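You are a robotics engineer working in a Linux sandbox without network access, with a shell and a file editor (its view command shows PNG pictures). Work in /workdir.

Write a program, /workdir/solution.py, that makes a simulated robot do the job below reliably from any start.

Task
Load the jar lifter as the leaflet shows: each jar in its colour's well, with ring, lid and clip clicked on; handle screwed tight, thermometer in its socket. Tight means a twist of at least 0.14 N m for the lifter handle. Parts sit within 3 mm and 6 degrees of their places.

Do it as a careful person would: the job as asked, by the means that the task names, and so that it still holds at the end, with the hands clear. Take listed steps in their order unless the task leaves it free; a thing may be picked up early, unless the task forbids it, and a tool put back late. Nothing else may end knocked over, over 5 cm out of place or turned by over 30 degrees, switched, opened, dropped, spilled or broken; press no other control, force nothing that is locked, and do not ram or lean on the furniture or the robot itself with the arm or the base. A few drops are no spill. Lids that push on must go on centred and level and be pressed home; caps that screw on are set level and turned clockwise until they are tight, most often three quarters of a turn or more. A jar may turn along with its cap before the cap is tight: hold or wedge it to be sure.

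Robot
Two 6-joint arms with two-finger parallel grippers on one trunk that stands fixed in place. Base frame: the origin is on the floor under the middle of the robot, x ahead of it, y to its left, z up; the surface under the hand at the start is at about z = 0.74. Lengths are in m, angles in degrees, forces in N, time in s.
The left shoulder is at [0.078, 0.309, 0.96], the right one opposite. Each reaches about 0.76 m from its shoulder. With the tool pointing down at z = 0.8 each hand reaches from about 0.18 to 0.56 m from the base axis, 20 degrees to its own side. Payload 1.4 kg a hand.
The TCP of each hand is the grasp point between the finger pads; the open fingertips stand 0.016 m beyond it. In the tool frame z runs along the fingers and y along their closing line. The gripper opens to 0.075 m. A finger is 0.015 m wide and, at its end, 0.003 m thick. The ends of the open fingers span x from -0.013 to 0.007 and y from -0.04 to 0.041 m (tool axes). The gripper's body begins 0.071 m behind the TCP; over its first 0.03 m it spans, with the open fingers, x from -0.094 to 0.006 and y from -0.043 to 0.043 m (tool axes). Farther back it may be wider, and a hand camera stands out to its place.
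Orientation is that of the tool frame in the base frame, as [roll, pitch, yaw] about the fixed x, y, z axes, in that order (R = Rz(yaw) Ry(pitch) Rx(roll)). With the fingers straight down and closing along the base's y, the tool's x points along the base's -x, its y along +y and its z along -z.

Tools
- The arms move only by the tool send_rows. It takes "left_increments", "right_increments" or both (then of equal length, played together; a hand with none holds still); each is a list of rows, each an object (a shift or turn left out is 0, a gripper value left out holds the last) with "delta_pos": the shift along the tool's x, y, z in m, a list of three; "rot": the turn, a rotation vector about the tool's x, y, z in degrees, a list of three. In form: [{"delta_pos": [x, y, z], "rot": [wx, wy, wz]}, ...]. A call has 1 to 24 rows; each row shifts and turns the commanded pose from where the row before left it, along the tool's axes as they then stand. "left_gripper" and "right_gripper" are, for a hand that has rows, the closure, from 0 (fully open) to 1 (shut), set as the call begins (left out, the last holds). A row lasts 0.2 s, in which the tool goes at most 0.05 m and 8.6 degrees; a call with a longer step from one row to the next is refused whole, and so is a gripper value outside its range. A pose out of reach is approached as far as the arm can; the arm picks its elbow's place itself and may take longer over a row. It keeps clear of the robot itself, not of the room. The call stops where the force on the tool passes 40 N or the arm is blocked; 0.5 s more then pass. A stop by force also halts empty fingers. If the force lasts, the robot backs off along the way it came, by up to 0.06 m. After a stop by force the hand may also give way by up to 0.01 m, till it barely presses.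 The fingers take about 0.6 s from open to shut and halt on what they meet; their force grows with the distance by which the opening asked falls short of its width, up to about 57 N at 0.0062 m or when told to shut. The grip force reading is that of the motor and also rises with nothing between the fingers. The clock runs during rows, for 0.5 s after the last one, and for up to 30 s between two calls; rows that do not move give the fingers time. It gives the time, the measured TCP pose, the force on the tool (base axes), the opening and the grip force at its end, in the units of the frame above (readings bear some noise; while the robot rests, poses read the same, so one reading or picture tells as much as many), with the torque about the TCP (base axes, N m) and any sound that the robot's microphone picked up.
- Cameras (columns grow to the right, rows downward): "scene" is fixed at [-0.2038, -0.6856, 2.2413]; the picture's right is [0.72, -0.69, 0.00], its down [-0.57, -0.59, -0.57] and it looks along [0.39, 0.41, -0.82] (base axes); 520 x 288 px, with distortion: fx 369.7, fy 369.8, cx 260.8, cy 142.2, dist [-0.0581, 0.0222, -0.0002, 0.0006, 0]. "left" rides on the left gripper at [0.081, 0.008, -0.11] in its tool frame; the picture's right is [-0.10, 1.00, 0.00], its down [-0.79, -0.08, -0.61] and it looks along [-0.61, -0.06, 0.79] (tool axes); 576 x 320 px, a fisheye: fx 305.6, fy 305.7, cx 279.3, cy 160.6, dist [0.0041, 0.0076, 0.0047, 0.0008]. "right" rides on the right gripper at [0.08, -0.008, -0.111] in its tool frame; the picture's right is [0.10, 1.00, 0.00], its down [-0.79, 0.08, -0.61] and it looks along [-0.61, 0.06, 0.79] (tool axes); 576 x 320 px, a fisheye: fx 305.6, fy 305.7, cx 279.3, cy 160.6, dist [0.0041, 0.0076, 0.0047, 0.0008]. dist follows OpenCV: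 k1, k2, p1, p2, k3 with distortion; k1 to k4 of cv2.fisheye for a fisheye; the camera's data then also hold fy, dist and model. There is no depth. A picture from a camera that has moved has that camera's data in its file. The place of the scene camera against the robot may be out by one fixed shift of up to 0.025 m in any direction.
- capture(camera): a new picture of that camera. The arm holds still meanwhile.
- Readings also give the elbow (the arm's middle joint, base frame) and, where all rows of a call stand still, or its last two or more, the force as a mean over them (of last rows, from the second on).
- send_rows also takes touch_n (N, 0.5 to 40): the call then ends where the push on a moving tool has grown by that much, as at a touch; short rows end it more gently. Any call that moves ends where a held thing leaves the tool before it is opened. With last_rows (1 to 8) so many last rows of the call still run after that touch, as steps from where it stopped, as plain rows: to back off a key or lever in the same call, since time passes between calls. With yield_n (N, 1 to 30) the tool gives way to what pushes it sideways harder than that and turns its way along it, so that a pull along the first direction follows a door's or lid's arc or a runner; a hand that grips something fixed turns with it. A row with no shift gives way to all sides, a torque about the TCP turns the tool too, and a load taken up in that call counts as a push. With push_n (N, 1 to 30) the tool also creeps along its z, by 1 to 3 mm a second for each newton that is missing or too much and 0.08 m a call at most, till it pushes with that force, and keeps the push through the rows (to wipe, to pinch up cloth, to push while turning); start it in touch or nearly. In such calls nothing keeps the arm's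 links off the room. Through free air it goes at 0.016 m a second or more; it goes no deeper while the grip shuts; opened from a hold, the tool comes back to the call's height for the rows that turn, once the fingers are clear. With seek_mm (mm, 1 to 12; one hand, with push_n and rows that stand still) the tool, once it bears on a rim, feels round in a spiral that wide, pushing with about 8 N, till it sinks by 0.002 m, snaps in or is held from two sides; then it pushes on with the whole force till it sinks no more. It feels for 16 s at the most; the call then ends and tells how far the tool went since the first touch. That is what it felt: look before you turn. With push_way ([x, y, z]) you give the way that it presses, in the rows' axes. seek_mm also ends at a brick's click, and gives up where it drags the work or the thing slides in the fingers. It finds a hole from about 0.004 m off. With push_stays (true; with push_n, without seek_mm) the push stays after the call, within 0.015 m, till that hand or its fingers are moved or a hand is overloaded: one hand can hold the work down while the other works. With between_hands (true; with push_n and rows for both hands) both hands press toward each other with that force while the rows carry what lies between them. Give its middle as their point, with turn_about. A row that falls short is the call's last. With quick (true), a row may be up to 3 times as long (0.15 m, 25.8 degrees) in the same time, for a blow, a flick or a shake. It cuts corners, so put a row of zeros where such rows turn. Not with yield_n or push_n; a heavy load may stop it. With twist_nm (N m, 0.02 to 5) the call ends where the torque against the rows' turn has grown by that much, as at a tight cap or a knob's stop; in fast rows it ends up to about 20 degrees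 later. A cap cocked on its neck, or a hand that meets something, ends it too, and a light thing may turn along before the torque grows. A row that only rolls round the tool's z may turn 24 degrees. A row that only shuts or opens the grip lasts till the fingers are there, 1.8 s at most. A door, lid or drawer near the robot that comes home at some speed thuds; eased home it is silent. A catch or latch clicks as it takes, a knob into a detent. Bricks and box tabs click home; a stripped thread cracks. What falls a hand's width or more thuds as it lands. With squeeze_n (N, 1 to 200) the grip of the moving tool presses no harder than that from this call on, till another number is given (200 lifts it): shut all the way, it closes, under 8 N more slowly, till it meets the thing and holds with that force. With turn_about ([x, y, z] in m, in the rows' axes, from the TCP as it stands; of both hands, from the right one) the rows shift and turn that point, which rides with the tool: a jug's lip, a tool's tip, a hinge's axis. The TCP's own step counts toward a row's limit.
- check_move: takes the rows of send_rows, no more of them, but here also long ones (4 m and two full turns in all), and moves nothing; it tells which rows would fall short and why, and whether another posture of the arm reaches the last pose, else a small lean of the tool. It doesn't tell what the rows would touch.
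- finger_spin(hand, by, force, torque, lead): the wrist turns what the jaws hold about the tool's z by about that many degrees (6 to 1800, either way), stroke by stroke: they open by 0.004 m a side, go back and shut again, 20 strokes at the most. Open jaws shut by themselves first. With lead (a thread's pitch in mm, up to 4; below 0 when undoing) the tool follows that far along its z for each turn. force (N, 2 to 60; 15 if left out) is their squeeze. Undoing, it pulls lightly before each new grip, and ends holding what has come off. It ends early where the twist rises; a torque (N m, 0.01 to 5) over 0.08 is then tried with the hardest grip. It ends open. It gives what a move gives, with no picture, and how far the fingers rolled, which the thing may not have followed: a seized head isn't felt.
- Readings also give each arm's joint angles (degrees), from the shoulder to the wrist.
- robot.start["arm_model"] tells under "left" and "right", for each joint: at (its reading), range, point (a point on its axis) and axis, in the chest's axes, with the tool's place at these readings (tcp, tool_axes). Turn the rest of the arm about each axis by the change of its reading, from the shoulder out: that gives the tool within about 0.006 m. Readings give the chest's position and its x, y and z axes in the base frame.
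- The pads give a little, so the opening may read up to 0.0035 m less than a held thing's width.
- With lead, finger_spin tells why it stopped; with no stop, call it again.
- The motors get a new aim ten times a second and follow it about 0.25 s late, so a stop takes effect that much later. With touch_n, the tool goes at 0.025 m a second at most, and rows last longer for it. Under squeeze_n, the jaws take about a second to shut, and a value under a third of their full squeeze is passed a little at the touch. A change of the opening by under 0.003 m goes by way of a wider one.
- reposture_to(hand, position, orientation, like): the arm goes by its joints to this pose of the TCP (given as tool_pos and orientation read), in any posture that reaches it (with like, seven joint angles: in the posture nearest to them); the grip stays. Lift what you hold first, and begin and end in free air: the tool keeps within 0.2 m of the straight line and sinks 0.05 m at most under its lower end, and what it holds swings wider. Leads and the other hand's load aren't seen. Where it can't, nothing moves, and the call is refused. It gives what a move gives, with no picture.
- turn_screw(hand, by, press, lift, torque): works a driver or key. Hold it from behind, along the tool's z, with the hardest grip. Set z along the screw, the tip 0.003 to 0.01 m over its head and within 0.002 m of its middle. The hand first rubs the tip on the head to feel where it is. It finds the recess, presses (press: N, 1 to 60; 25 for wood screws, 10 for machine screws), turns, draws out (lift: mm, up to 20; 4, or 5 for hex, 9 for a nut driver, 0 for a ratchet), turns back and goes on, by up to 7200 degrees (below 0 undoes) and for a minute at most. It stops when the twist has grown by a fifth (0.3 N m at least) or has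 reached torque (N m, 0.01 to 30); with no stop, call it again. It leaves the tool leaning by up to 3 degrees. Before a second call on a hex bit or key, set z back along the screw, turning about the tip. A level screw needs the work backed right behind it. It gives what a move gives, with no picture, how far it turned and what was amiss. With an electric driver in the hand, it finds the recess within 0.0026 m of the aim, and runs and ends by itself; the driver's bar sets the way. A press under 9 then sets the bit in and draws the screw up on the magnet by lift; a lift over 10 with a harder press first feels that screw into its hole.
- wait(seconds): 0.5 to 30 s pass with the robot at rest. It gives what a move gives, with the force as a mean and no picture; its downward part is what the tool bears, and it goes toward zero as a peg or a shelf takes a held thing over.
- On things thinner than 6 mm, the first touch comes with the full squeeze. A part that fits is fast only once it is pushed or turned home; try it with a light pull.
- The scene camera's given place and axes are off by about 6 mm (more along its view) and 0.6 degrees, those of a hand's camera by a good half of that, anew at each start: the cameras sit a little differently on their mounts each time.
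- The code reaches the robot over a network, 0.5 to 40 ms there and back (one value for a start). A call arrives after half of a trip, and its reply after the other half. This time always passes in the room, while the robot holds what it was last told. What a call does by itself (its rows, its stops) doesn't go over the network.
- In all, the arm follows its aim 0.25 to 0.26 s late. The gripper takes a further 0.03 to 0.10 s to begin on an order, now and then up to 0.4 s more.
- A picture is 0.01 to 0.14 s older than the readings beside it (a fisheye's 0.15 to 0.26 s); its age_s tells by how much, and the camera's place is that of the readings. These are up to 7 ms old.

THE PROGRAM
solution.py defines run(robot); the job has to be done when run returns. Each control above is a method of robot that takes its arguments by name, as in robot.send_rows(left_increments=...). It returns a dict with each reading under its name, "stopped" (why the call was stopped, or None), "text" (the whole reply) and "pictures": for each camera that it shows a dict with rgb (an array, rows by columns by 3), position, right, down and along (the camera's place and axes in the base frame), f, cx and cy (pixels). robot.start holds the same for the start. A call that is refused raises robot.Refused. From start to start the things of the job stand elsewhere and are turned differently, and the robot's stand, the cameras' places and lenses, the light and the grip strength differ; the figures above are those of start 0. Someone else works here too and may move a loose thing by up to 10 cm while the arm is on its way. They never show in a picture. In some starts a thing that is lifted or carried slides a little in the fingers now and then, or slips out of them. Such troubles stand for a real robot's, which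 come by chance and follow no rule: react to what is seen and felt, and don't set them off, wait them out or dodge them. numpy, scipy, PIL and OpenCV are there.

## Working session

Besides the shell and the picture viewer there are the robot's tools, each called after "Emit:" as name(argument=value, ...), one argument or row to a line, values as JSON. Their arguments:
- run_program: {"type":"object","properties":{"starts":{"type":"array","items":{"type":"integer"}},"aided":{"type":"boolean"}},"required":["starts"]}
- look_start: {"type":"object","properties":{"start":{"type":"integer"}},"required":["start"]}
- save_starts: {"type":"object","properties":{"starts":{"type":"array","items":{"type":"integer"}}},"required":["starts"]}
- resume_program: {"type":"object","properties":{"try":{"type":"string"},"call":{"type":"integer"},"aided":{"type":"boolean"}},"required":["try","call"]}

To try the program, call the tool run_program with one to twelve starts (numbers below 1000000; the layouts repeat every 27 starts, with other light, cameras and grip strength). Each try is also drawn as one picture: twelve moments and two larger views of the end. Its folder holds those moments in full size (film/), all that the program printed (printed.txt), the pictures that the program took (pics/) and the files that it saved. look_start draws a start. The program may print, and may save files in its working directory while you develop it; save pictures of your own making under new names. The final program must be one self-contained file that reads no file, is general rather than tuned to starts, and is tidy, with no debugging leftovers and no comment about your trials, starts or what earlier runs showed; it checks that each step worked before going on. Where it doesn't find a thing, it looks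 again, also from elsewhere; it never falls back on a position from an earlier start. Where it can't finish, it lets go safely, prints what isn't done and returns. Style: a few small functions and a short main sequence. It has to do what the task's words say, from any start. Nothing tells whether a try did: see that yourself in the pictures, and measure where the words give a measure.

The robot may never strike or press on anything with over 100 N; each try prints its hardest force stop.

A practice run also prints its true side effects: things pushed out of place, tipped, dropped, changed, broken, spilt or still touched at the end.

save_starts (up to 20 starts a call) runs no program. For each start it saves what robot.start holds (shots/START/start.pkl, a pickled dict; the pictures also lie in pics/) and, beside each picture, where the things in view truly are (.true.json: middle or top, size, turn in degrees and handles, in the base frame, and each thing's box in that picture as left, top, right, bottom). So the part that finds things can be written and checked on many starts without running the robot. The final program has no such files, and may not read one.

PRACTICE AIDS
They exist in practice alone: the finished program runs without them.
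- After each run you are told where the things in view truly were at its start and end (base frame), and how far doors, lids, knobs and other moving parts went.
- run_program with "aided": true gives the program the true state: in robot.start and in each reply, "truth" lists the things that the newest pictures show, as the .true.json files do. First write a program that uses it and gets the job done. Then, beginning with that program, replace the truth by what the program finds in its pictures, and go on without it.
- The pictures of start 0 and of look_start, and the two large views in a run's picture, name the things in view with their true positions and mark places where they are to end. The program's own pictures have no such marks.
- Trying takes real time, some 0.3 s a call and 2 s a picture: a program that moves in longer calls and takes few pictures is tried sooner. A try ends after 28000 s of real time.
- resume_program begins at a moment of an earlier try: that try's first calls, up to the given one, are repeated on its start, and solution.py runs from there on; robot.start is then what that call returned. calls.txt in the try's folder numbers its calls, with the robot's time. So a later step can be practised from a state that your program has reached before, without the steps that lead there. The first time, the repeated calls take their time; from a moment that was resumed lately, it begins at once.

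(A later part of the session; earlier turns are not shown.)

```bash
cd /workdir && cat src/a_geom.py src/b_shapes.py src/c_models.py src/d_vision.py
```

```text
"""Load the jar lifter: handle, jars, rings, lids, clips, thermometer.

Lengths are in mm and angles in degrees; z is measured from the table top. A pose is a 4 x 4
matrix, and most functions take stacks of them. One Kalman filter holds the errors of both arms and
the poses of all things; each picture updates it by matching the things' edges.
"""
import collections
import copy
import functools
import itertools

import cv2
import numpy as np
from scipy.spatial import ConvexHull
from scipy.spatial.transform import Rotation

# ---------------------------------------------------------------------------------------- poses


def shift(x=0.0, y=0.0, z=0.0):
    offset = np.stack(np.broadcast_arrays(x, y, z), -1)
    pose = np.tile(np.eye(4), offset.shape[:-1] + (1, 1))
    pose[..., :3, 3] = offset
    return pose


def turn(axis, angle):
    i, j = {"x": (1, 2), "y": (2, 0), "z": (0, 1)}[axis]
    pose = shift(np.zeros(np.shape(angle)))
    pose[..., i, i] = pose[..., j, j] = np.cos(np.radians(angle))
    pose[..., j, i] = np.sin(np.radians(angle))
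    pose[..., i, j] = -pose[..., j, i]
    return pose


def nudged(pose, step):
    """The pose shifted by step[:3] and turned about its own origin by the vector step[3:]."""
    step = np.asarray(step, float)
    out = shift(*np.moveaxis(step[..., :3], -1, 0)) @ pose
    out[..., :3, :3] = Rotation.from_rotvec(step[..., 3:], degrees=True).as_matrix() @ pose[..., :3, :3]
    return out


def step_between(start, end):
    spin = Rotation.from_matrix(end[..., :3, :3] @ np.swapaxes(start[..., :3, :3], -1, -2))
    return np.concatenate([spot(end) - spot(start), spin.as_rotvec(degrees=True)], -1)


def spot(pose):
    return pose[..., :3, 3]


def moved(pose, points):
    return points @ np.swapaxes(pose[..., :3, :3], -1, -2) + pose[..., None, :3, 3]


def size(vectors):
    return np.linalg.norm(vectors, axis=-1)


def angle(y, x):
    return np.degrees(np.arctan2(y, x))


inverse = np.linalg.inv
DOWN = turn("y", 180)

# ----------------------------------------------------------------------------------- kinematics

TABLE = 740.0
SHOULDER = {"left": np.array([60.0, 300, 220]), "right": np.array([60.0, -300, 220])}
AXES = "zyyyxz"
LINKS = [shift(20), shift(z=264), shift(245, 0, 60), shift(z=-74), shift(), shift(-44, 0, -166.3) @ DOWN]
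LOWEST = np.array([-140, -80, -71, -175, -85, -115])
HIGHEST = np.array([140, 112, 75, -5, 85, 115])


def frames(side, joints):
    """The frames of the six joints and, last, of the tool."""
    out = [shift(*SHOULDER[side])]
    for axis, link, joint in zip(AXES, LINKS, np.moveaxis(joints, -1, 0)):
        out[-1] = out[-1] @ turn(axis, joint)
        out.append(out[-1] @ link)
    return out


def stance_for(side, tool):
    """The arm's heading, its wrist's reach and height, and the tool's spin, tilt and cant."""
    wrist = tool @ inverse(LINKS[5])
    x, y, z = np.moveaxis(spot(wrist) - SHOULDER[side], -1, 0)
    m = turn("z", -angle(y, x)) @ wrist
    pitch = np.arctan2(m[..., 0, 2], m[..., 2, 2])
    return np.stack([angle(y, x), np.hypot(x, y) - 20 + 74 * np.sin(pitch), z + 74 * np.cos(pitch),
                     angle(m[..., 1, 0], m[..., 0, 0]), angle(-m[..., 2, 0], size(m[..., :2, 0])),
                     angle(m[..., 2, 1], m[..., 2, 2])], -1)


def joints_at(stance):
    """Joint angles for a stance; out of reach, the elbow comes out past its limit."""
    heading, out, up, spin, tilt, cant = np.moveaxis(stance, -1, 0)
    upper, fore = 264, np.hypot(245, 60)
    bend = np.arccos(np.clip((out**2 + up**2 - upper**2 - fore**2) / (2 * upper * fore), -1, 1))
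    shoulder = angle(out, up) - angle(fore * np.sin(bend), upper + fore * np.cos(bend))
    elbow, m = np.degrees(bend) - angle(245, 60), turn("z", spin) @ turn("y", tilt) @ turn("x", cant)
    return np.stack([heading, shoulder, elbow, angle(m[..., 0, 2], m[..., 2, 2]) - shoulder - elbow,
                     angle(-m[..., 1, 2], size(m[..., 1, :2])), angle(m[..., 1, 0], m[..., 1, 1])], -1)


def joints_for(side, tool):
    return joints_at(stance_for(side, tool))


def slack(joints):
    """How far the joints are from the nearest limit."""
    return np.minimum(joints - LOWEST, HIGHEST - joints).min(-1)


def torques(chain, point, force):
    """Joint torques (N m) from a force (N) at a point."""
    return np.stack([np.sum(f[..., :3, "xyz".index(axis)] * np.cross(point - spot(f), force), -1)
                     for axis, f in zip(AXES, chain)], -1) / 1000


def weight_torques(chain):
    centres = spot(chain[2]), spot(chain[3]), spot(chain[6] @ shift(-41, 0, -120))
    return sum(torques(chain, centre, [0, 0, -weight]) * (np.arange(6) < bearers)
               for centre, weight, bearers in zip(centres, (12, 9, 9), (2, 3, 6)))


# --------------------------------------------------------------------------------------- shapes


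def circle(radius, spacing):
    a = np.linspace(0, 2 * np.pi, max(8, int(2 * np.pi * radius / spacing)), endpoint=False)
    return np.stack([np.cos(a), np.sin(a), 0 * a], 1)


def between(start, end, spacing):
    count = max(1, round(np.linalg.norm(np.subtract(end, start)) / spacing))
    return np.linspace(start, end, 2 * count + 1)[1::2]


def line(start, end):
    """Rows of point and direction along a straight edge."""
    return [[*point, *(end - start) / size(end - start)] for point in between(start, end, min(2, size(end - start) / 3))]


class Tube:
    """A cylinder along z, with or without a bore."""

    def __init__(self, paint, radius, low, high, bore=0, at=(0, 0)):
        self.paint, self.radius, self.low, self.high, self.bore = paint, radius, low, high, bore
        self.at = np.array([*at, 0.0])
        spacing = 4 + radius / 5
        hoops = [(r, z) for r in between(bore, radius, spacing) for z in (low, high)]
        hoops += [(radius, z) for z in between(low, high, spacing)]
        self.skin = np.vstack([self.at + circle(r, spacing) * r + [0, 0, z] for r, z in hoops])

    def edges(self, eye):
        """Rows of point and direction along the rims and along the outline seen from eye."""
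        out = []
        for r, z in itertools.product({self.radius, self.bore} - {0}, (self.low, self.high)):
            ring = circle(r, 2 + r / 20)
            out.append(np.hstack([self.at + ring * r + [0, 0, z], np.cross([0, 0, 1], ring)]))
        x, y, _ = eye - self.at
        for a in np.arctan2(y, x) + np.array([-1, 1]) * np.arccos(min(1, self.radius / np.hypot(x, y))):
            foot = self.at[:2] + self.radius * np.array([np.cos(a), np.sin(a)])
            out += [[*foot, z, 0, 0, 1] for z in between(self.low, self.high, 3)]
        return np.vstack(out)

    def passed(self, points, eye):
        """How much of the solid lies between each point and the eye."""
        p, d = points - self.at, eye - points + 1e-9
        enter, leave = np.sort([(self.low - p[:, 2]) / d[:, 2], (self.high - p[:, 2]) / d[:, 2]], 0)
        a, b, c = (np.sum(u[:, :2] * v[:, :2], 1) for u, v in ((d, d), (p, d), (p, p)))
        root = np.sqrt(np.maximum(b * b - a * (c - np.square([[self.radius], [self.bore]])), 0))
        span = np.minimum(leave, (root - b) / a).clip(0, 1) - np.maximum(enter, (-root - b) / a).clip(0, 1)
        return np.subtract(*span.clip(0)) * size(d)

    def gap(self, points):
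        out = size(points[..., :2] - self.at[:2]) - self.radius
        over = np.maximum(points[..., 2] - self.high, self.low - points[..., 2])
        return np.where((out > 0) & (over > 0), np.hypot(out, over), np.maximum(out, over))


class Fruit(Tube):
    """A cylinder that shows a colour but no sharp edges."""

    def edges(self, eye):
        return np.zeros((0, 6))


class Hull:
    """The convex solid around some corners."""

    def __init__(self, paint, corners):
        hull = ConvexHull(corners)
        self.paint, self.planes = paint, np.unique(hull.equations.round(6), axis=0)
        pairs = [(i, j) for i, near in enumerate(hull.neighbors) for j in near
                 if i < j and hull.equations[i, :3] @ hull.equations[j, :3] < 0.95]
        ends = [hull.points[np.intersect1d(*hull.simplices[[i, j]])] for i, j in pairs]
        self.lines = np.vstack([line(a, b) for a, b in ends if size(b - a) > 1])
        inner = [between(middle, (middle + 4 * corner) / 5, 9) for face in hull.points[hull.simplices]
                 for middle in [face.mean(0)] for corner in face]
        self.skin = np.vstack(inner)

    def edges(self, eye):
        return self.lines

    def passed(self, points, eye):
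        rate = (eye - points) @ self.planes[:, :3].T + 1e-9
        meet = -(points @ self.planes[:, :3].T + self.planes[:, 3]) / rate
        span = np.where(rate > 0, meet, 1).min(1).clip(0, 1) - np.where(rate < 0, meet, 0).max(1).clip(0, 1)
        return span.clip(0) * size(eye - points)

    def gap(self, points):
        return (points @ self.planes[:, :3].T + self.planes[:, 3]).max(-1)


class Wire:
    """A line to be matched in pictures, with no body."""
    paint = "glass"

    def __init__(self, corners):
        self.skin, self.lines = corners, np.vstack([line(*pair) for pair in zip(corners, corners[1:])])

    def edges(self, eye):
        return self.lines


def box(paint, *spans):
    return Hull(paint, list(itertools.product(*spans)))


def finger(side, opening):
    """Four sections through a finger, from the tip back; the last corner is the front outer one."""
    sections = [(-9, 0, 1.7, 16.1), (-36.6, 1, 6.6, -11.6), (-71.5, 3, 23.8, -52.8), (-92, 3, 23.8, -62)]
    return np.array([[(x, side * (y + 0.523 * opening), z) for x in (back, 4.9) for y in (inner, outer)]
                     for back, inner, outer, z in sections])


@functools.cache
def gripper(opening):
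    """The gripper in the tool frame: two pieces for each finger, rack, rail, motor, camera and bracket."""
    fingers = [Hull("black", np.vstack(finger(side, opening)[piece])) for piece in ([0, 1], [1, 2, 3]) for side in (-1, 1)]
    return fingers + [box("black", (-94, 6), (-24 - opening / 2, 35 - opening / 2), (-76, -62)),
                      box("black", (-84, -2), (-53, 53), (-86, -69)),
                      Tube("black", 30, -200, -86, at=(-44, 0)), Tube("black", 18, -131, -97, at=(84, 0)),
                      box("black", (-20, 84), (-15, 15), (-135, -115))]


def thinned(points, spacing):
    return points[np.unique((points / spacing).round(), axis=0, return_index=True)[1]]


@functools.cache
def probes(opening):
    """Points all over the gripper, closest together at the fingertips."""
    solids = gripper(opening)
    points = np.vstack([s.edges(np.ones(3))[:, :3] for s in solids] + [s.skin for s in solids])
    tips = [finger(side, opening)[0] for side in (-1, 1)]
    return np.vstack([*tips, thinned(points[points[:, 2] > -15], 7), thinned(points[points[:, 2] <= -15], 18)])


WELLS = {"green": (0, 62), "orange": (53.7, -31), "purple": (-53.7, -31)}
JARS = {"gooseberry jar": ("green", "green"), "apricot jar": ("orange", "apricot"), "plum jar": ("purple", "purple")}
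SOCKET = (0, -78)
SHAPES = {
    "lifter": [Tube("grey", 98.3, 4, 12), Tube("any", 9, 12, 42, 3.9, SOCKET), Tube("any", 8.5, 12, 25.2),
               Tube("any", 2.7, 25.2, 35.2), *(Tube(paint, 34.1, 12, 27.7, 29, at) for paint, at in WELLS.items())],
    **{jar: [Tube("glass", 28, 0, 70.6), Tube(paint, 18.6, 73, 82.5), Fruit(paint, 18, 2, 60)] for jar, (_, paint) in JARS.items()},
    "ring": [Tube("red", 28, 0, 4, 22.5)],
    "lid": [Tube("gold", 24, 12.2, 15), Tube("gold", 26.3, 0, 12.2)],
    "clip": [box("black", (-10.2, 10.2), (-7.5, 7.5), (26.4, 37.7)), box("steel", (-31.6, 31.6), (-9, 9), (26, 26.4)),
             box("any", (31.2, 31.6), (-9, 9), (0, 26)), box("any", (-31.6, -31.2), (-9, 9), (0, 26))],
    "handle": [Tube("any", 11.9, 142.3, 146), Tube("black", 15.8, 122, 142.3), Tube("steel", 6.8, 0, 122, 3.3)],
    "thermometer": [Tube("steel", 18.9, 113.2, 126), Tube("steel", 3, 0, 113.2)],
    "block": [box("brown", (-65, 65), (-35, 35), (0, 38))],
    "board": [box("brown", (-125, 125), (-36, 36), (0, 8)), *(Tube("any", 20.5, 8, 24, 0, (x, 0)) for x in (-86, 0, 86))],
    "shelf": [box("black", (-120, 140), (-460, 460), (90, 165))],
}
# How things that don't stand upright lie on the table, with their heads at the origin.
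LYING = {"handle": shift(z=16.7) @ turn("x", 85.8) @ shift(z=-132), "thermometer": shift(z=19.7) @ turn("x", 82) @ shift(z=-120)}
# After how many degrees each thing that isn't round looks the same again.
TURNS = {"lifter": 360, "handle": 360, "thermometer": 360, "clip": 180, "block": 180, "board": 180}
STOCK = ["lifter", *["ring"] * 3, "board", "block", *JARS, *["lid"] * 3, "handle", *["clip"] * 3, "thermometer"]

# ------------------------------------------------------------------------------------- pictures

# A tint is log(red / green), log(green / blue) and log(brightness), shifted so that the table reads WOOD.
# Glare pales a paint, so each is a line from a pale to a deep tint, with a width and a range of brightness.
WOOD = np.array([0.3, 0.36, 0])
PAINTS = {
    "green": ((-0.03, 0.2), (-0.25, 1.1), 0.06, (-9, 9)),
    "orange": ((0.3, 0.5), (0.68, 0.95), 0.06, (-9, 9)),
    "purple": ((0.17, -0.07), (0.7, -0.5), 0.07, (-9, 9)),
    "apricot": ((0.21, 0.11), (0.54, 0.52), 0.03, (-0.8, 9)),
    "red": ((0.62, 0.27), (1.1, 0.33), 0.08, (-9, 9)),
    "gold": ((0.08, 0.29), (0.25, 0.8), 0.04, (-9, 9)),
    "brown": ((0.28, 0.24), (0.56, 0.51), 0.024, (-9, 9)),
    "steel": ((0, 0), (0.14, 0.17), 0.04, (-0.2, 9)),
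    "black": ((-0.02, -0.02), (0.08, 0.06), 0.04, (-9, -0.25)),
    "grey": ((0, 0), (0.1, 0.12), 0.05, (-9, 9)),
}


def blurred(image, sigma):
    return cv2.GaussianBlur(image, (0, 0), sigma)


def lookup(image, pixels):
    u, v = np.moveaxis((pixels + 0.5).astype(np.int32), -1, 0)
    return image[v.clip(0, image.shape[0] - 1), u.clip(0, image.shape[1] - 1)]


class Picture:
    """A hand camera's picture, with maps of its edges' directions and of its paints."""

    def __init__(self, data, hand):
        self.data, self.hand, self.camera = data, copy.copy(hand), hand.camera(hand.world.state)
        self.rgb = blurred(data["rgb"].astype(np.float32), 0.6)
        self.inside = np.pad(np.ones(np.subtract(self.rgb.shape[:2], 8), bool), 4)
        self.free = self.inside & ~self.cover(hand.pose(), gripper(round(hand.opening))[:6])
        red, green, blue = np.moveaxis(np.log(self.rgb + 10), -1, 0)
        self.tint = np.dstack([red - green, green - blue, (red + green + blue) / 3])
        dx, dy = (cv2.Sobel(self.tint * np.float32([1.5, 1, 1]), -1, *d) / 8 for d in ((1, 0), (0, 1)))
        strength = np.sum(dx * dx + dy * dy, 2, keepdims=True) + 0.05**2
        self.grain = np.dstack([np.sum(dy * dy - dx * dx, 2), -2 * np.sum(dx * dy, 2)]) / strength
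        table = self.pixels(np.mgrid[200:650:15, -550:550:15, :1].reshape(3, -1).T)
        table = lookup(self.tint, table[lookup(self.free, table)])
        hand.table_tints += [np.median(table, 0)] if len(table) > 200 else []
        self.tint += np.float32(WOOD - np.median(hand.table_tints or [(0.25, 0.25, 4.6)], 0))
        self.paints = {"glass": self.free, "any": self.free}

    def project(self, points):
        """Pixels of points that are given in the camera's frame."""
        lens, off = self.data, size(points[..., :2]) + 1e-9
        a = np.minimum(np.arctan2(off, points[..., 2]), 1.4)
        scale = a * np.polyval([*lens["dist"][::-1], 1], a * a) / off
        return points[..., :2] * scale[..., None] * [lens["f"], lens["fy"]] + [lens["cx"], lens["cy"]]

    def pixels(self, points):
        return self.project(moved(inverse(self.camera), points))

    def cover(self, pose, solids):
        """The pixels on or next to some solids."""
        cover = np.zeros(self.inside.shape, np.uint8)
        for solid in solids:
            outline = self.pixels(moved(pose, np.vstack([solid.skin, solid.edges(np.ones(3))[:, :3]])))
            cv2.fillConvexPoly(cover, cv2.convexHull(outline.round().astype(np.int32)), 1)
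        return cv2.dilate(cover, np.ones((7, 7), np.uint8)) > 0

    def paint(self, name):
        """How well each pixel fits a paint, from 0 to 1."""
        if name not in self.paints:
            pale, deep, width, lights = map(np.float32, PAINTS[name])
            colour, way, light = self.tint[..., :2] - pale, deep - pale, self.tint[..., 2]
            aside = size(colour - (colour @ way / (way @ way)).clip(0, 1)[..., None] * way)
            miss = (2 * aside / width - 2).clip(0) ** 2 + ((light - light.clip(*lights)) / 0.2) ** 2
            self.paints[name] = np.exp(-miss.clip(0, 20)) * self.free
        return self.paints[name]

    def edges_near(self, pixels, normals, reach):
        """How far along each normal the likeliest edge lies, and whether there is one."""
        steps = np.arange(-reach - 0.75, reach + 0.8, 0.25)
        grid = (pixels[:, None] + normals[:, None] * steps[:, None]).astype(np.float32)
        colours = cv2.remap(self.rgb, grid[..., 0], grid[..., 1], cv2.INTER_CUBIC)
        slope, steps = size(colours[:, 4:] - colours[:, :-4]), steps[3:-3]
        before, here, after = slope[:, :-2], slope[:, 1:-1], slope[:, 2:]
        peaks = here * (here >= np.maximum(before, after)) * np.exp(-(steps / reach) ** 2)
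        best = np.arange(len(pixels)), peaks.argmax(1)
        fine = (before - after)[best] / np.minimum((before - 2 * here + after)[best], -1e-6) / 8
        return steps[best[1]] + fine.clip(-0.2, 0.2), peaks[best] > 3
```

```bash
cd /workdir && cat src/e_world.py src/f_arms.py
```

```text
# ---------------------------------------------------------------------------------------- world


class World:
    """The filter's state and covariance, and the things whose poses it holds."""

    def __init__(self):
        self.state, self.cov, self.random = np.zeros(0), np.zeros((0, 0)), np.random.default_rng(0)
        self.arms, self.things = [], [Thing(self, "shelf")]
        self.stock = [Thing(self, kind) for kind in STOCK]
        self.lifter = self.stock[0]

    def loose(self, kinds=STOCK):
        """The things that are known to stand or lie on the table."""
        return [thing for thing in self.things if thing.base is self and thing.kind in kinds]

    def claim(self, spread):
        """Add states with these standard deviations, and return their indices."""
        count = len(spread)
        self.state, self.cov = np.pad(self.state, (0, count)), np.pad(self.cov, (0, count))
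        slots = np.arange(len(self.state))[-count:]
        self.fade(slots, spread, 0)
        return slots

    def fade(self, slots, spread, keep=1.0):
        """Keep a share of what is known about some states, and add fresh doubt."""
        scale = np.ones(len(self.state))
        scale[slots] = keep
        self.state, self.cov = self.state * scale, self.cov * np.outer(scale, scale)
        self.cov[slots, slots] += np.square(spread)

    def pose(self, state=None):
        return np.eye(4)

    def unhidden(self, points, eye, things):
        depth = np.zeros(len(points))
        for thing in things:
            local = moved(inverse(thing.pose()), np.vstack([points, eye]))
            depth += sum(s.passed(local[:-1], local[-1]) for s in thing.solids if s.paint != "glass")
        return depth < 0.5

    def gaps(self, points, skip=(), floor=0):
        """How far each point is from the table and from the things."""
        gaps = points[..., 2] - floor
        for thing in self.things:
            pose = thing.pose()
            near = size(points - spot(pose)) < thing.extent + 70
            if thing not in skip and near.any():
                berth = 30 * (thing.kind == "hand")
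                gaps[near] = np.minimum(gaps[near], thing.gap(moved(inverse(pose), points[near])) - berth)
        return gaps


class Thing:
    """Some solids that ride on a base: the world, a hand or another thing."""

    def __init__(self, world, kind, solids=None):
        self.world, self.kind, self.solids = world, kind, solids or SHAPES[kind]
        self.skin = np.vstack([solid.skin for solid in self.solids])
        self.slots, self.extent = world.claim([0.01] * 6), size(self.skin).max()
        self.base, self.pivot, self.place = world, np.eye(4), np.eye(4)

    def rides_on(self, thing):
        return self is thing or isinstance(self.base, Thing) and self.base.rides_on(thing)

    def gap(self, points):
        return np.min([solid.gap(points) for solid in self.solids], 0)

    def put(self, base, pose, spread, pivot=None):
        """Set it on a base; the spread is along and about the base's axes, at a pivot."""
        place = inverse(base.pose()) @ pose
        self.base, self.pivot = base, shift(*spot(place if pivot is None else inverse(base.pose()) @ pivot))
        self.place = inverse(self.pivot) @ place
        self.world.fade(self.slots, spread, 0)
        return self

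    def lay(self, pose, doubt):
        """Set it on the table; a lying thing may also lean on something."""
        lying = self.kind in LYING
        yaw, tilt = doubt * 40 / self.extent * (self.kind in TURNS) + 0.01, 0.5 * doubt * lying + 0.04
        head = pose @ inverse(LYING[self.kind]) @ shift(z=18) if lying else None
        return self.put(self.world, pose, [doubt, doubt, tilt / 2, tilt, tilt, yaw], head)

    def pose(self, state=None):
        state = self.world.state if state is None else state
        return self.base.pose(state) @ nudged(self.pivot, state[..., self.slots]) @ self.place


class Match:
    """The best fit of a thing to a picture, within what the filter allows."""

    def __init__(self, picture, thing):
        self.picture, self.thing, self.world = picture, thing, thing.world
        self.mask = picture.inside if thing.kind == "fingers" else picture.free
        self.edge = self.colour = self.seen = self.merit = 0.0
        self.z = np.zeros(6)
        root = np.linalg.cholesky(self.world.cov + 1e-9 * np.eye(len(self.world.cov)))
        doubt = step_between(self.relative(self.world.state), self.relative(self.world.state + root.T / 100))
        self.modes = np.linalg.svd(doubt, full_matrices=False)[0].T @ root.T
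        ray = np.linspace(spot(picture.camera), spot(thing.pose()), 20)
        self.screens = [t for t in self.world.things if t not in (thing, picture.hand.body)
                        and np.min(size(ray - spot(t.pose())) - np.linspace(10, 10 + thing.extent, 20)) < t.extent]
        if self.outline(loosely=True):
            fits = [copy.copy(self).fit(z) for z in (self.z, self.search())]
            vars(self).update(vars(max(fits, key=lambda m: m.merit - 0.003 * m.z @ m.z)))

    def fit(self, z):
        self.z = z
        if all(self.outline() and self.refine(reach) for reach in (3, 2)):
            self.edge = np.mean(self.trust * np.exp(-self.miss**2 / 2))
            fits = [lookup(self.picture.paint(p), self.pixels(skin)[0]).mean() for p, skin in self.skins.items()]
            self.colour = np.mean(fits or self.edge)
            self.merit = 0.8 * self.edge + 0.2 * self.colour
        return self

    def relative(self, state):
        return inverse(self.picture.hand.camera(state)) @ self.thing.pose(state)

    def pixels(self, points):
        """Where points of the thing show, and how that changes with the six modes of doubt."""
        z = self.z + np.eye(7, 6, -1) / 100
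        pixels = self.picture.project(moved(self.relative(self.world.state + z @ self.modes), points))
        return pixels[0], (pixels[1:] - pixels[0]) * 100

    def outline(self, loosely=False):
        """Choose the edge and skin points that can be seen; False if they are too few."""
        thing, mask = self.thing, self.picture.inside if loosely else self.mask
        eye = spot(inverse(self.relative(self.world.state + self.z @ self.modes)))

        def bare(points, things):
            return self.world.unhidden(moved(thing.pose(), points), moved(thing.pose(), eye)[0], things)

        lines = np.vstack([s.edges(eye) for s in thing.solids])
        lines = lines[bare(lines[:, :3], [thing])]
        shown = bare(lines[:, :3], self.screens) & lookup(self.mask, self.pixels(lines[:, :3])[0])
        self.points, self.seen = lines[shown, :3], shown.mean()
        along = self.pixels(self.points + lines[shown, 3:] / 10)[0] - self.pixels(self.points)[0]
        du, dv = (along / (size(along)[:, None] + 1e-9)).T
        self.normals, self.grain = np.stack([dv, -du], 1), np.stack([du * du - dv * dv, 2 * du * dv], 1)
        self.skins = {}
        for paint in sorted({s.paint for s in thing.solids} & set(PAINTS)):
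            skin = np.vstack([s.skin for s in thing.solids if s.paint == paint])
            skin = skin[bare(skin, self.screens + [thing]) & lookup(self.picture.free, self.pixels(skin)[0])]
            if len(skin) > 3:
                self.skins[paint] = skin[::1 + len(skin) // 40]
        return len(self.points) >= 12

    def search(self):
        """Try many poses against ever sharper maps of edges and paints."""
        rng, few = np.random.default_rng(0), slice(None, None, 1 + len(self.points) // 150)
        best, width = np.zeros((1, 6)), 1.3 * np.eye(6)
        for sigma in (6, 3, 1.5, 0.8):
            start, slopes = self.pixels(self.points[few])
            axes, spread, _ = np.linalg.svd(slopes.reshape(6, -1) / np.sqrt(len(start)), full_matrices=False)
            if spread[0] < 1.5 * sigma and sigma > 1:
                continue
            z = best[rng.integers(len(best), size=1500)] + rng.normal(size=(1500, 6)) @ width
            grain = blurred(self.picture.grain * self.mask[..., None], sigma)
            score = np.sum(lookup(grain, start + np.tensordot(z - self.z, slopes, 1)) * self.grain[few], 2).mean(1)
            for paint, skin in self.skins.items():
                start, slopes = self.pixels(skin)
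                fits = lookup(blurred(self.picture.paint(paint), sigma), start + np.tensordot(z - self.z, slopes, 1))
                score += 0.6 * fits.mean(1) / len(self.skins)
            best = z[np.argsort(0.004 * np.sum(z * z, 1) - score)[:15]]
            self.z, width = best[0], (axes * np.minimum(0.7, 0.8 * sigma / (spread + 1e-9))).T
        return self.z

    def refine(self, reach):
        start = self.pixels(self.points)[0]
        offset, found = self.picture.edges_near(start, self.normals, reach)
        goal = start + self.normals * offset[:, None]
        self.trust = found * (np.sum(lookup(self.picture.grain, goal) * self.grain, 1) / 0.4).clip(0, 1)
        for _ in range(4):
            pixels, slopes = self.pixels(self.points)
            self.miss, rows = np.sum((goal - pixels) * self.normals, 1), np.sum(slopes * self.normals, 2)
            weight = self.trust / (1 + (4 * self.miss / reach) ** 2) / (0.3 + len(goal) / 150)
            self.information = (rows * weight) @ rows.T + np.eye(6)
            self.z = self.z + np.linalg.solve(self.information, rows @ (weight * self.miss) - self.z)
        return True

    def accept(self):
        self.world.state = self.world.state + self.z @ self.modes
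        self.world.cov = self.world.cov - self.modes.T @ (np.eye(6) - inverse(self.information)) @ self.modes


def sight(picture, thing):
    """Update the filter if a picture shows a thing; False if it plainly isn't there, None if it can't be told."""
    match = Match(picture, thing)
    if match.seen > 0.15 and match.merit > 0.42 and size(match.z) < 5.5:
        match.accept()
        return True
    return False if match.seen > 0.6 else None


PLAY = np.array([0.1, 0.08, 0.08, 0.12, 0.12, 0.12])
BACKLASH = np.array([0.17, 0, 0, 0.1, 0.1, 0.05])
STIFFNESS = np.radians([80, 80, 80, 10, 10, 10])  # N m per degree


class Hand:
    """Where a hand truly is: its motors' readings, corrected by the filter."""

    def __init__(self, world, side):
        self.world, self.side, self.joints, self.aim = world, side, np.zeros(6), None
        self.offset, self.sag = world.claim([0.8, 0.8, 1, 2, 2, 2]), world.claim([0.01, 0.1, 0.2, 0.4, 0.4, 0.01])
        self.foot, self.mount = world.claim([10, 3, 3, 0.3, 0.8, 0.01]), world.claim([3, 2, 3.5, 0.3, 0.3, 0.3])
        self.play, self.table_tints = world.claim(PLAY), []
        self.sign = np.sign(SHOULDER[side][1])
        self.lens = shift(80.3, 7.9 * self.sign, -110.8) @ turn("z", 90 + 5.6 * self.sign) @ turn("x", -37.74)

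    def pose(self, state=None):
        x = self.world.state if state is None else state
        joints = self.joints + self.lash + x[..., self.offset] + x[..., self.sag] * self.load + x[..., self.play]
        return self.footing(x) @ frames(self.side, joints)[6]

    def footing(self, state):
        foot = shift(*SHOULDER[self.side])
        return nudged(foot, state[..., self.foot]) @ inverse(foot)

    def error_at(self, joints):
        x = self.world.state
        return x[self.offset] + x[self.sag] * weight_torques(frames(self.side, joints))

    def frames_at(self, joints):
        return self.footing(self.world.state) @ np.array(frames(self.side, joints + self.error_at(joints)))

    def joints_to(self, tool):
        joints = joints_for(self.side, inverse(self.footing(self.world.state)) @ tool)
        return joints - self.error_at(joints)

    def camera(self, state):
        return self.pose(state) @ nudged(self.lens, state[..., self.mount])

    def read(self, reply):
        tool = shift(*np.multiply(reply[self.side + "_tool_pos"], 1000) - [0, 0, TABLE])
        tool[:3, :3] = Rotation.from_euler("xyz", reply[self.side + "_orientation"], degrees=True).as_matrix()
        joints = joints_for(self.side, tool)
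        keep = np.exp(-np.abs(joints - self.joints) / 3)
        self.world.fade(self.play, PLAY * np.sqrt(1 - keep**2), keep)
        self.joints, self.opening = joints, reply[self.side + "_opening"] * 1000
        self.halted = reply["stopped"] or "out of reach" * ("out of reach" in reply["text"])
        self.aim = joints if self.aim is None or self.halted else self.aim
        self.load = weight_torques(frames(self.side, joints))
        self.lash = BACKLASH * np.tanh((self.load - STIFFNESS * (self.aim - joints)) / np.repeat([0.2, 0.05], 3))



# ----------------------------------------------------------------------------------------- arms

BAND = np.array([0.3, 0.75, 0.3, 0.4, 0.3, 0.3])  # friction lets each joint trail its aim by so much
SCATTER = np.array([0.07, 0.15, 0.3, 0.25, 0.15, 0.1])  # and stops it so unevenly
SUBSETS = np.array(list(itertools.product((0, 1), repeat=6))[1:])


class Setback(Exception):
    """A step did not work; it may be tried again."""


def links(chain):
    """Points along the forearm and the wrist."""
    elbow, wrist = spot(chain[2] @ shift(60, 0, 60)), spot(chain[3])
    return np.stack([*np.linspace(elbow, wrist, 6), spot(chain[4]), spot(chain[5] @ shift(40))], -2)


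def detours(ends):
    """Joint paths between two stances: straight, then ever higher, then at random."""
    rng = np.random.default_rng(0)
    for n in range(-1, 100):
        over = ends.copy()
        if n >= 0:
            over[:, 2] = ends[:, 2].max() + 45 * (n % 5)
            over += (n > 4) * rng.uniform([-25, -200, -50, -30, -20, -15], [25, 30, 0, 30, 20, 15], (1 + n % 2, 6))
            over[:, 2] = over[:, 2].clip(None, 440)
            over[:, 1] = over[:, 1].clip(120, np.sqrt(514**2 - over[:, 2] ** 2))
        legs = [np.linspace(a, b, 1 + int(np.ceil(size((b - a) / [2.5, 20, 20, 6, 4, 4]))))[1:]
                for a, b in itertools.pairwise([ends[0], *over, ends[1]])]
        yield joints_at(np.vstack([ends[0], *legs]))


class Arm(Hand):
    def __init__(self, robot, world, side):
        super().__init__(world, side)
        self.robot, self.held, self.droop = robot, None, np.zeros(6)
        self.read(robot.start)
        self.body, self.fingers = (Thing(world, kind, gripper(75)).put(self, self.pose(), 0.01) for kind in ("hand", "fingers"))
        self.home = shift(200, 500 * self.sign, 260) @ turn("z", 55 * self.sign) @ DOWN
        world.arms.append(self)
        world.things.append(self.body)

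    @property
    def other(self):
        return next(arm for arm in self.world.arms if arm is not self)

    def grasp(self):
        """The pose of the held part in the tool's frame."""
        return inverse(self.pose()) @ self.held.pose()

    def send(self, path=(), opening=None, **options):
        """Play a path of joint aims as rows, and come to rest."""
        aims = [self.aim]
        for aim in path:
            step = step_between(*frames(self.side, np.array([aims[-1], aim]))[6])
            aims += list(np.linspace(aims[-1], aim, 2 + int(max(size(step[:3]) / 40, size(step[3:]) / 7)))[1:])
        tools = frames(self.side, np.array(aims + aims[-1:] * 2))[6]
        rows = [{"delta_pos": (step[:3] / 1000).tolist(), "rot": step[3:].tolist()}
                for step in step_between(np.eye(4), inverse(tools[:-1]) @ tools[1:])]
        if opening is not None:
            options[self.side + "_gripper"] = float(np.clip(1 - opening / 75, 0, 1))
        self.aim = aims[-1]
        for first in range(0, len(rows), 24):
            self.reply = self.robot.send_rows(**{self.side + "_increments": rows[first:first + 24]}, **options)
            self.read(self.reply)
            self.body.solids = gripper(round(self.opening))
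            if self.halted:
                return False
        return True

    def grip(self, opening, squeeze=200):
        self.send([self.aim] * 5, opening, squeeze_n=squeeze)

    def follow(self, path, free=True, **options):
        """Lead the joints along a path, ahead of their friction; in free air, learn how they droop."""
        ways = np.sign(np.diff([self.joints, *path], axis=0).round(3))
        if not self.send(path + self.droop + BAND * ways, **options) and free:
            raise Setback(f"the {self.side} arm was stopped: {self.halted}")
        if free:
            self.droop = (self.droop + 0.6 * (path[-1] - self.joints)).clip(-3, 3)

    def glide(self, goal, pace=8, **options):
        """Move the tool in a straight line, by so many mm a row."""
        step = step_between(self.pose(), goal)
        shares = np.linspace(0, 1, 2 + int(size(step * [1, 1, 1, 2, 2, 2]) / pace))
        path = self.joints_to(nudged(self.pose(), shares[:, None] * step))
        self.follow((path[1:] - path[0] + self.joints).clip(LOWEST - 1, HIGHEST + 1), **options)

    def settle(self, goal, allowed, point=np.eye(4), tries=5):
        """Twitch as few joints as will do, until a point on the tool is as near its goal as allowed.

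        Sideways errors are those that would be left if the shoulder alone brought the point to the goal's height.
        Tells how many twitches it took.
        """
        for n in range(tries):
            here = self.frames_at(self.joints + np.eye(7, 6, -1))[6] @ point
            slopes, weights = step_between(here[0], here[1:]), np.eye(6) / allowed
            weights[2, :2] = -slopes[1, :2] / slopes[1, 2] / allowed[:2]
            error, slopes = step_between(self.pose() @ point, goal @ point) @ weights, slopes @ weights
            if size(error) < 1:
                return n
            steps = error @ np.linalg.pinv(SUBSETS[:, :, None] * slopes)
            cost = size(error - steps @ slopes) ** 2 + SUBSETS @ (SCATTER * size(slopes)) ** 2 + size(steps / 5) ** 2
            self.follow([(self.joints + steps[cost.argmin()]).clip(LOWEST - 1, HIGHEST + 1)])
        return tries

    def dipped(self, joints, depth):
        """Joint angles that have the tool so much lower by the shoulder alone, which keeps it from straying."""
        reach = size((spot(frames(self.side, joints)[6]) - SHOULDER[self.side])[:2]) - 20
        return joints + np.multiply.outer(angle(depth, reach), np.arange(6) == 1)

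    def push(self, force, point):
        """The joint aims that make the arm bear on a point with a force, without moving."""
        turning = torques(self.frames_at(self.joints), point, force) / STIFFNESS
        return self.joints + self.droop + turning + BAND * np.tanh(2 * turning / BAND)

    def room(self, joints, opening, skip=()):
        """The clearance to spare at these joint angles, for the arm and for what it holds."""
        chain, points = self.frames_at(joints), probes(round(opening))
        margins = 1 + 0.04 * (16 - points[:, 2])
        if self.held and self.held not in skip:
            load = moved(inverse(self.pose()) @ self.held.pose(), thinned(self.held.skin, 8))
            points, margins = np.vstack([points, load]), np.append(margins, np.ones(len(load)))
        points, margins = np.concatenate([moved(chain[6], points), links(chain)], -2), np.append(margins, [42] * 8)
        room = (self.world.gaps(points, (self.body, self.held, *skip)) - margins).min(-1)
        if self.other.body in skip:
            return room
        apart = size(points[..., None, :] - links(self.other.frames_at(self.other.joints))).min(-1)
        return np.minimum(room, (apart - margins - 45).min(-1))

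    def strain(self, tools, opening, skip=(), berth=0):
        """How awkward each tool pose is: infinite where it is out of reach or collides."""
        joints = self.joints_to(tools)
        cost, able = np.full(tools.shape[:-2], np.inf), slack(joints) > 0
        room = self.room(joints[able], opening, skip) - berth
        cost[able] = np.where(room > 0, np.exp(-room.clip(0) / 3) + np.exp(-slack(joints[able]) / 5), np.inf)
        return cost

    def route(self, goal, opening):
        """The joint path to a pose that leaves the most room, or None."""
        best, most = None, -4.0
        for path in detours(stance_for(self.side, frames(self.side, np.array([self.joints, self.joints_to(goal)]))[6])):
            if most < -0.5 and slack(path).min() > min(0, *slack(path[[0, -1]])) - 0.5:
                room, steps = self.room(path, opening), 1.5 * np.arange(len(path))
                spare = (room - np.minimum(room[0] + steps, room[-1] + steps[::-1]).clip(None, 18)).min()
                if spare > most:
                    best, most = path, spare
        return best

    def travel(self, goal, opening=None):
        path = self.route(goal, max(self.opening, opening or 0))
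        if path is None:
            raise Setback(f"the {self.side} arm finds no free way")
        self.follow(path[-max(1, len(path) - 1):], opening=opening)

    def picture(self):
        return Picture(self.robot.capture(camera=self.side)["pictures"][self.side], self)

    def fit_fingers(self, picture):
        """Learn from the fingers' outline how the camera sits on its mount."""
        self.fingers.solids = [Wire(np.vstack([f[0, 2], f[:3, 3]])) for f in (finger(s, self.opening) for s in (-1, 1))]
        sight(picture, self.fingers)

    def look(self, *things):
        """Take a picture, and tell for each thing whether it was where it should be."""
        picture = self.picture()
        return [sight(picture, thing) for thing in things]
```

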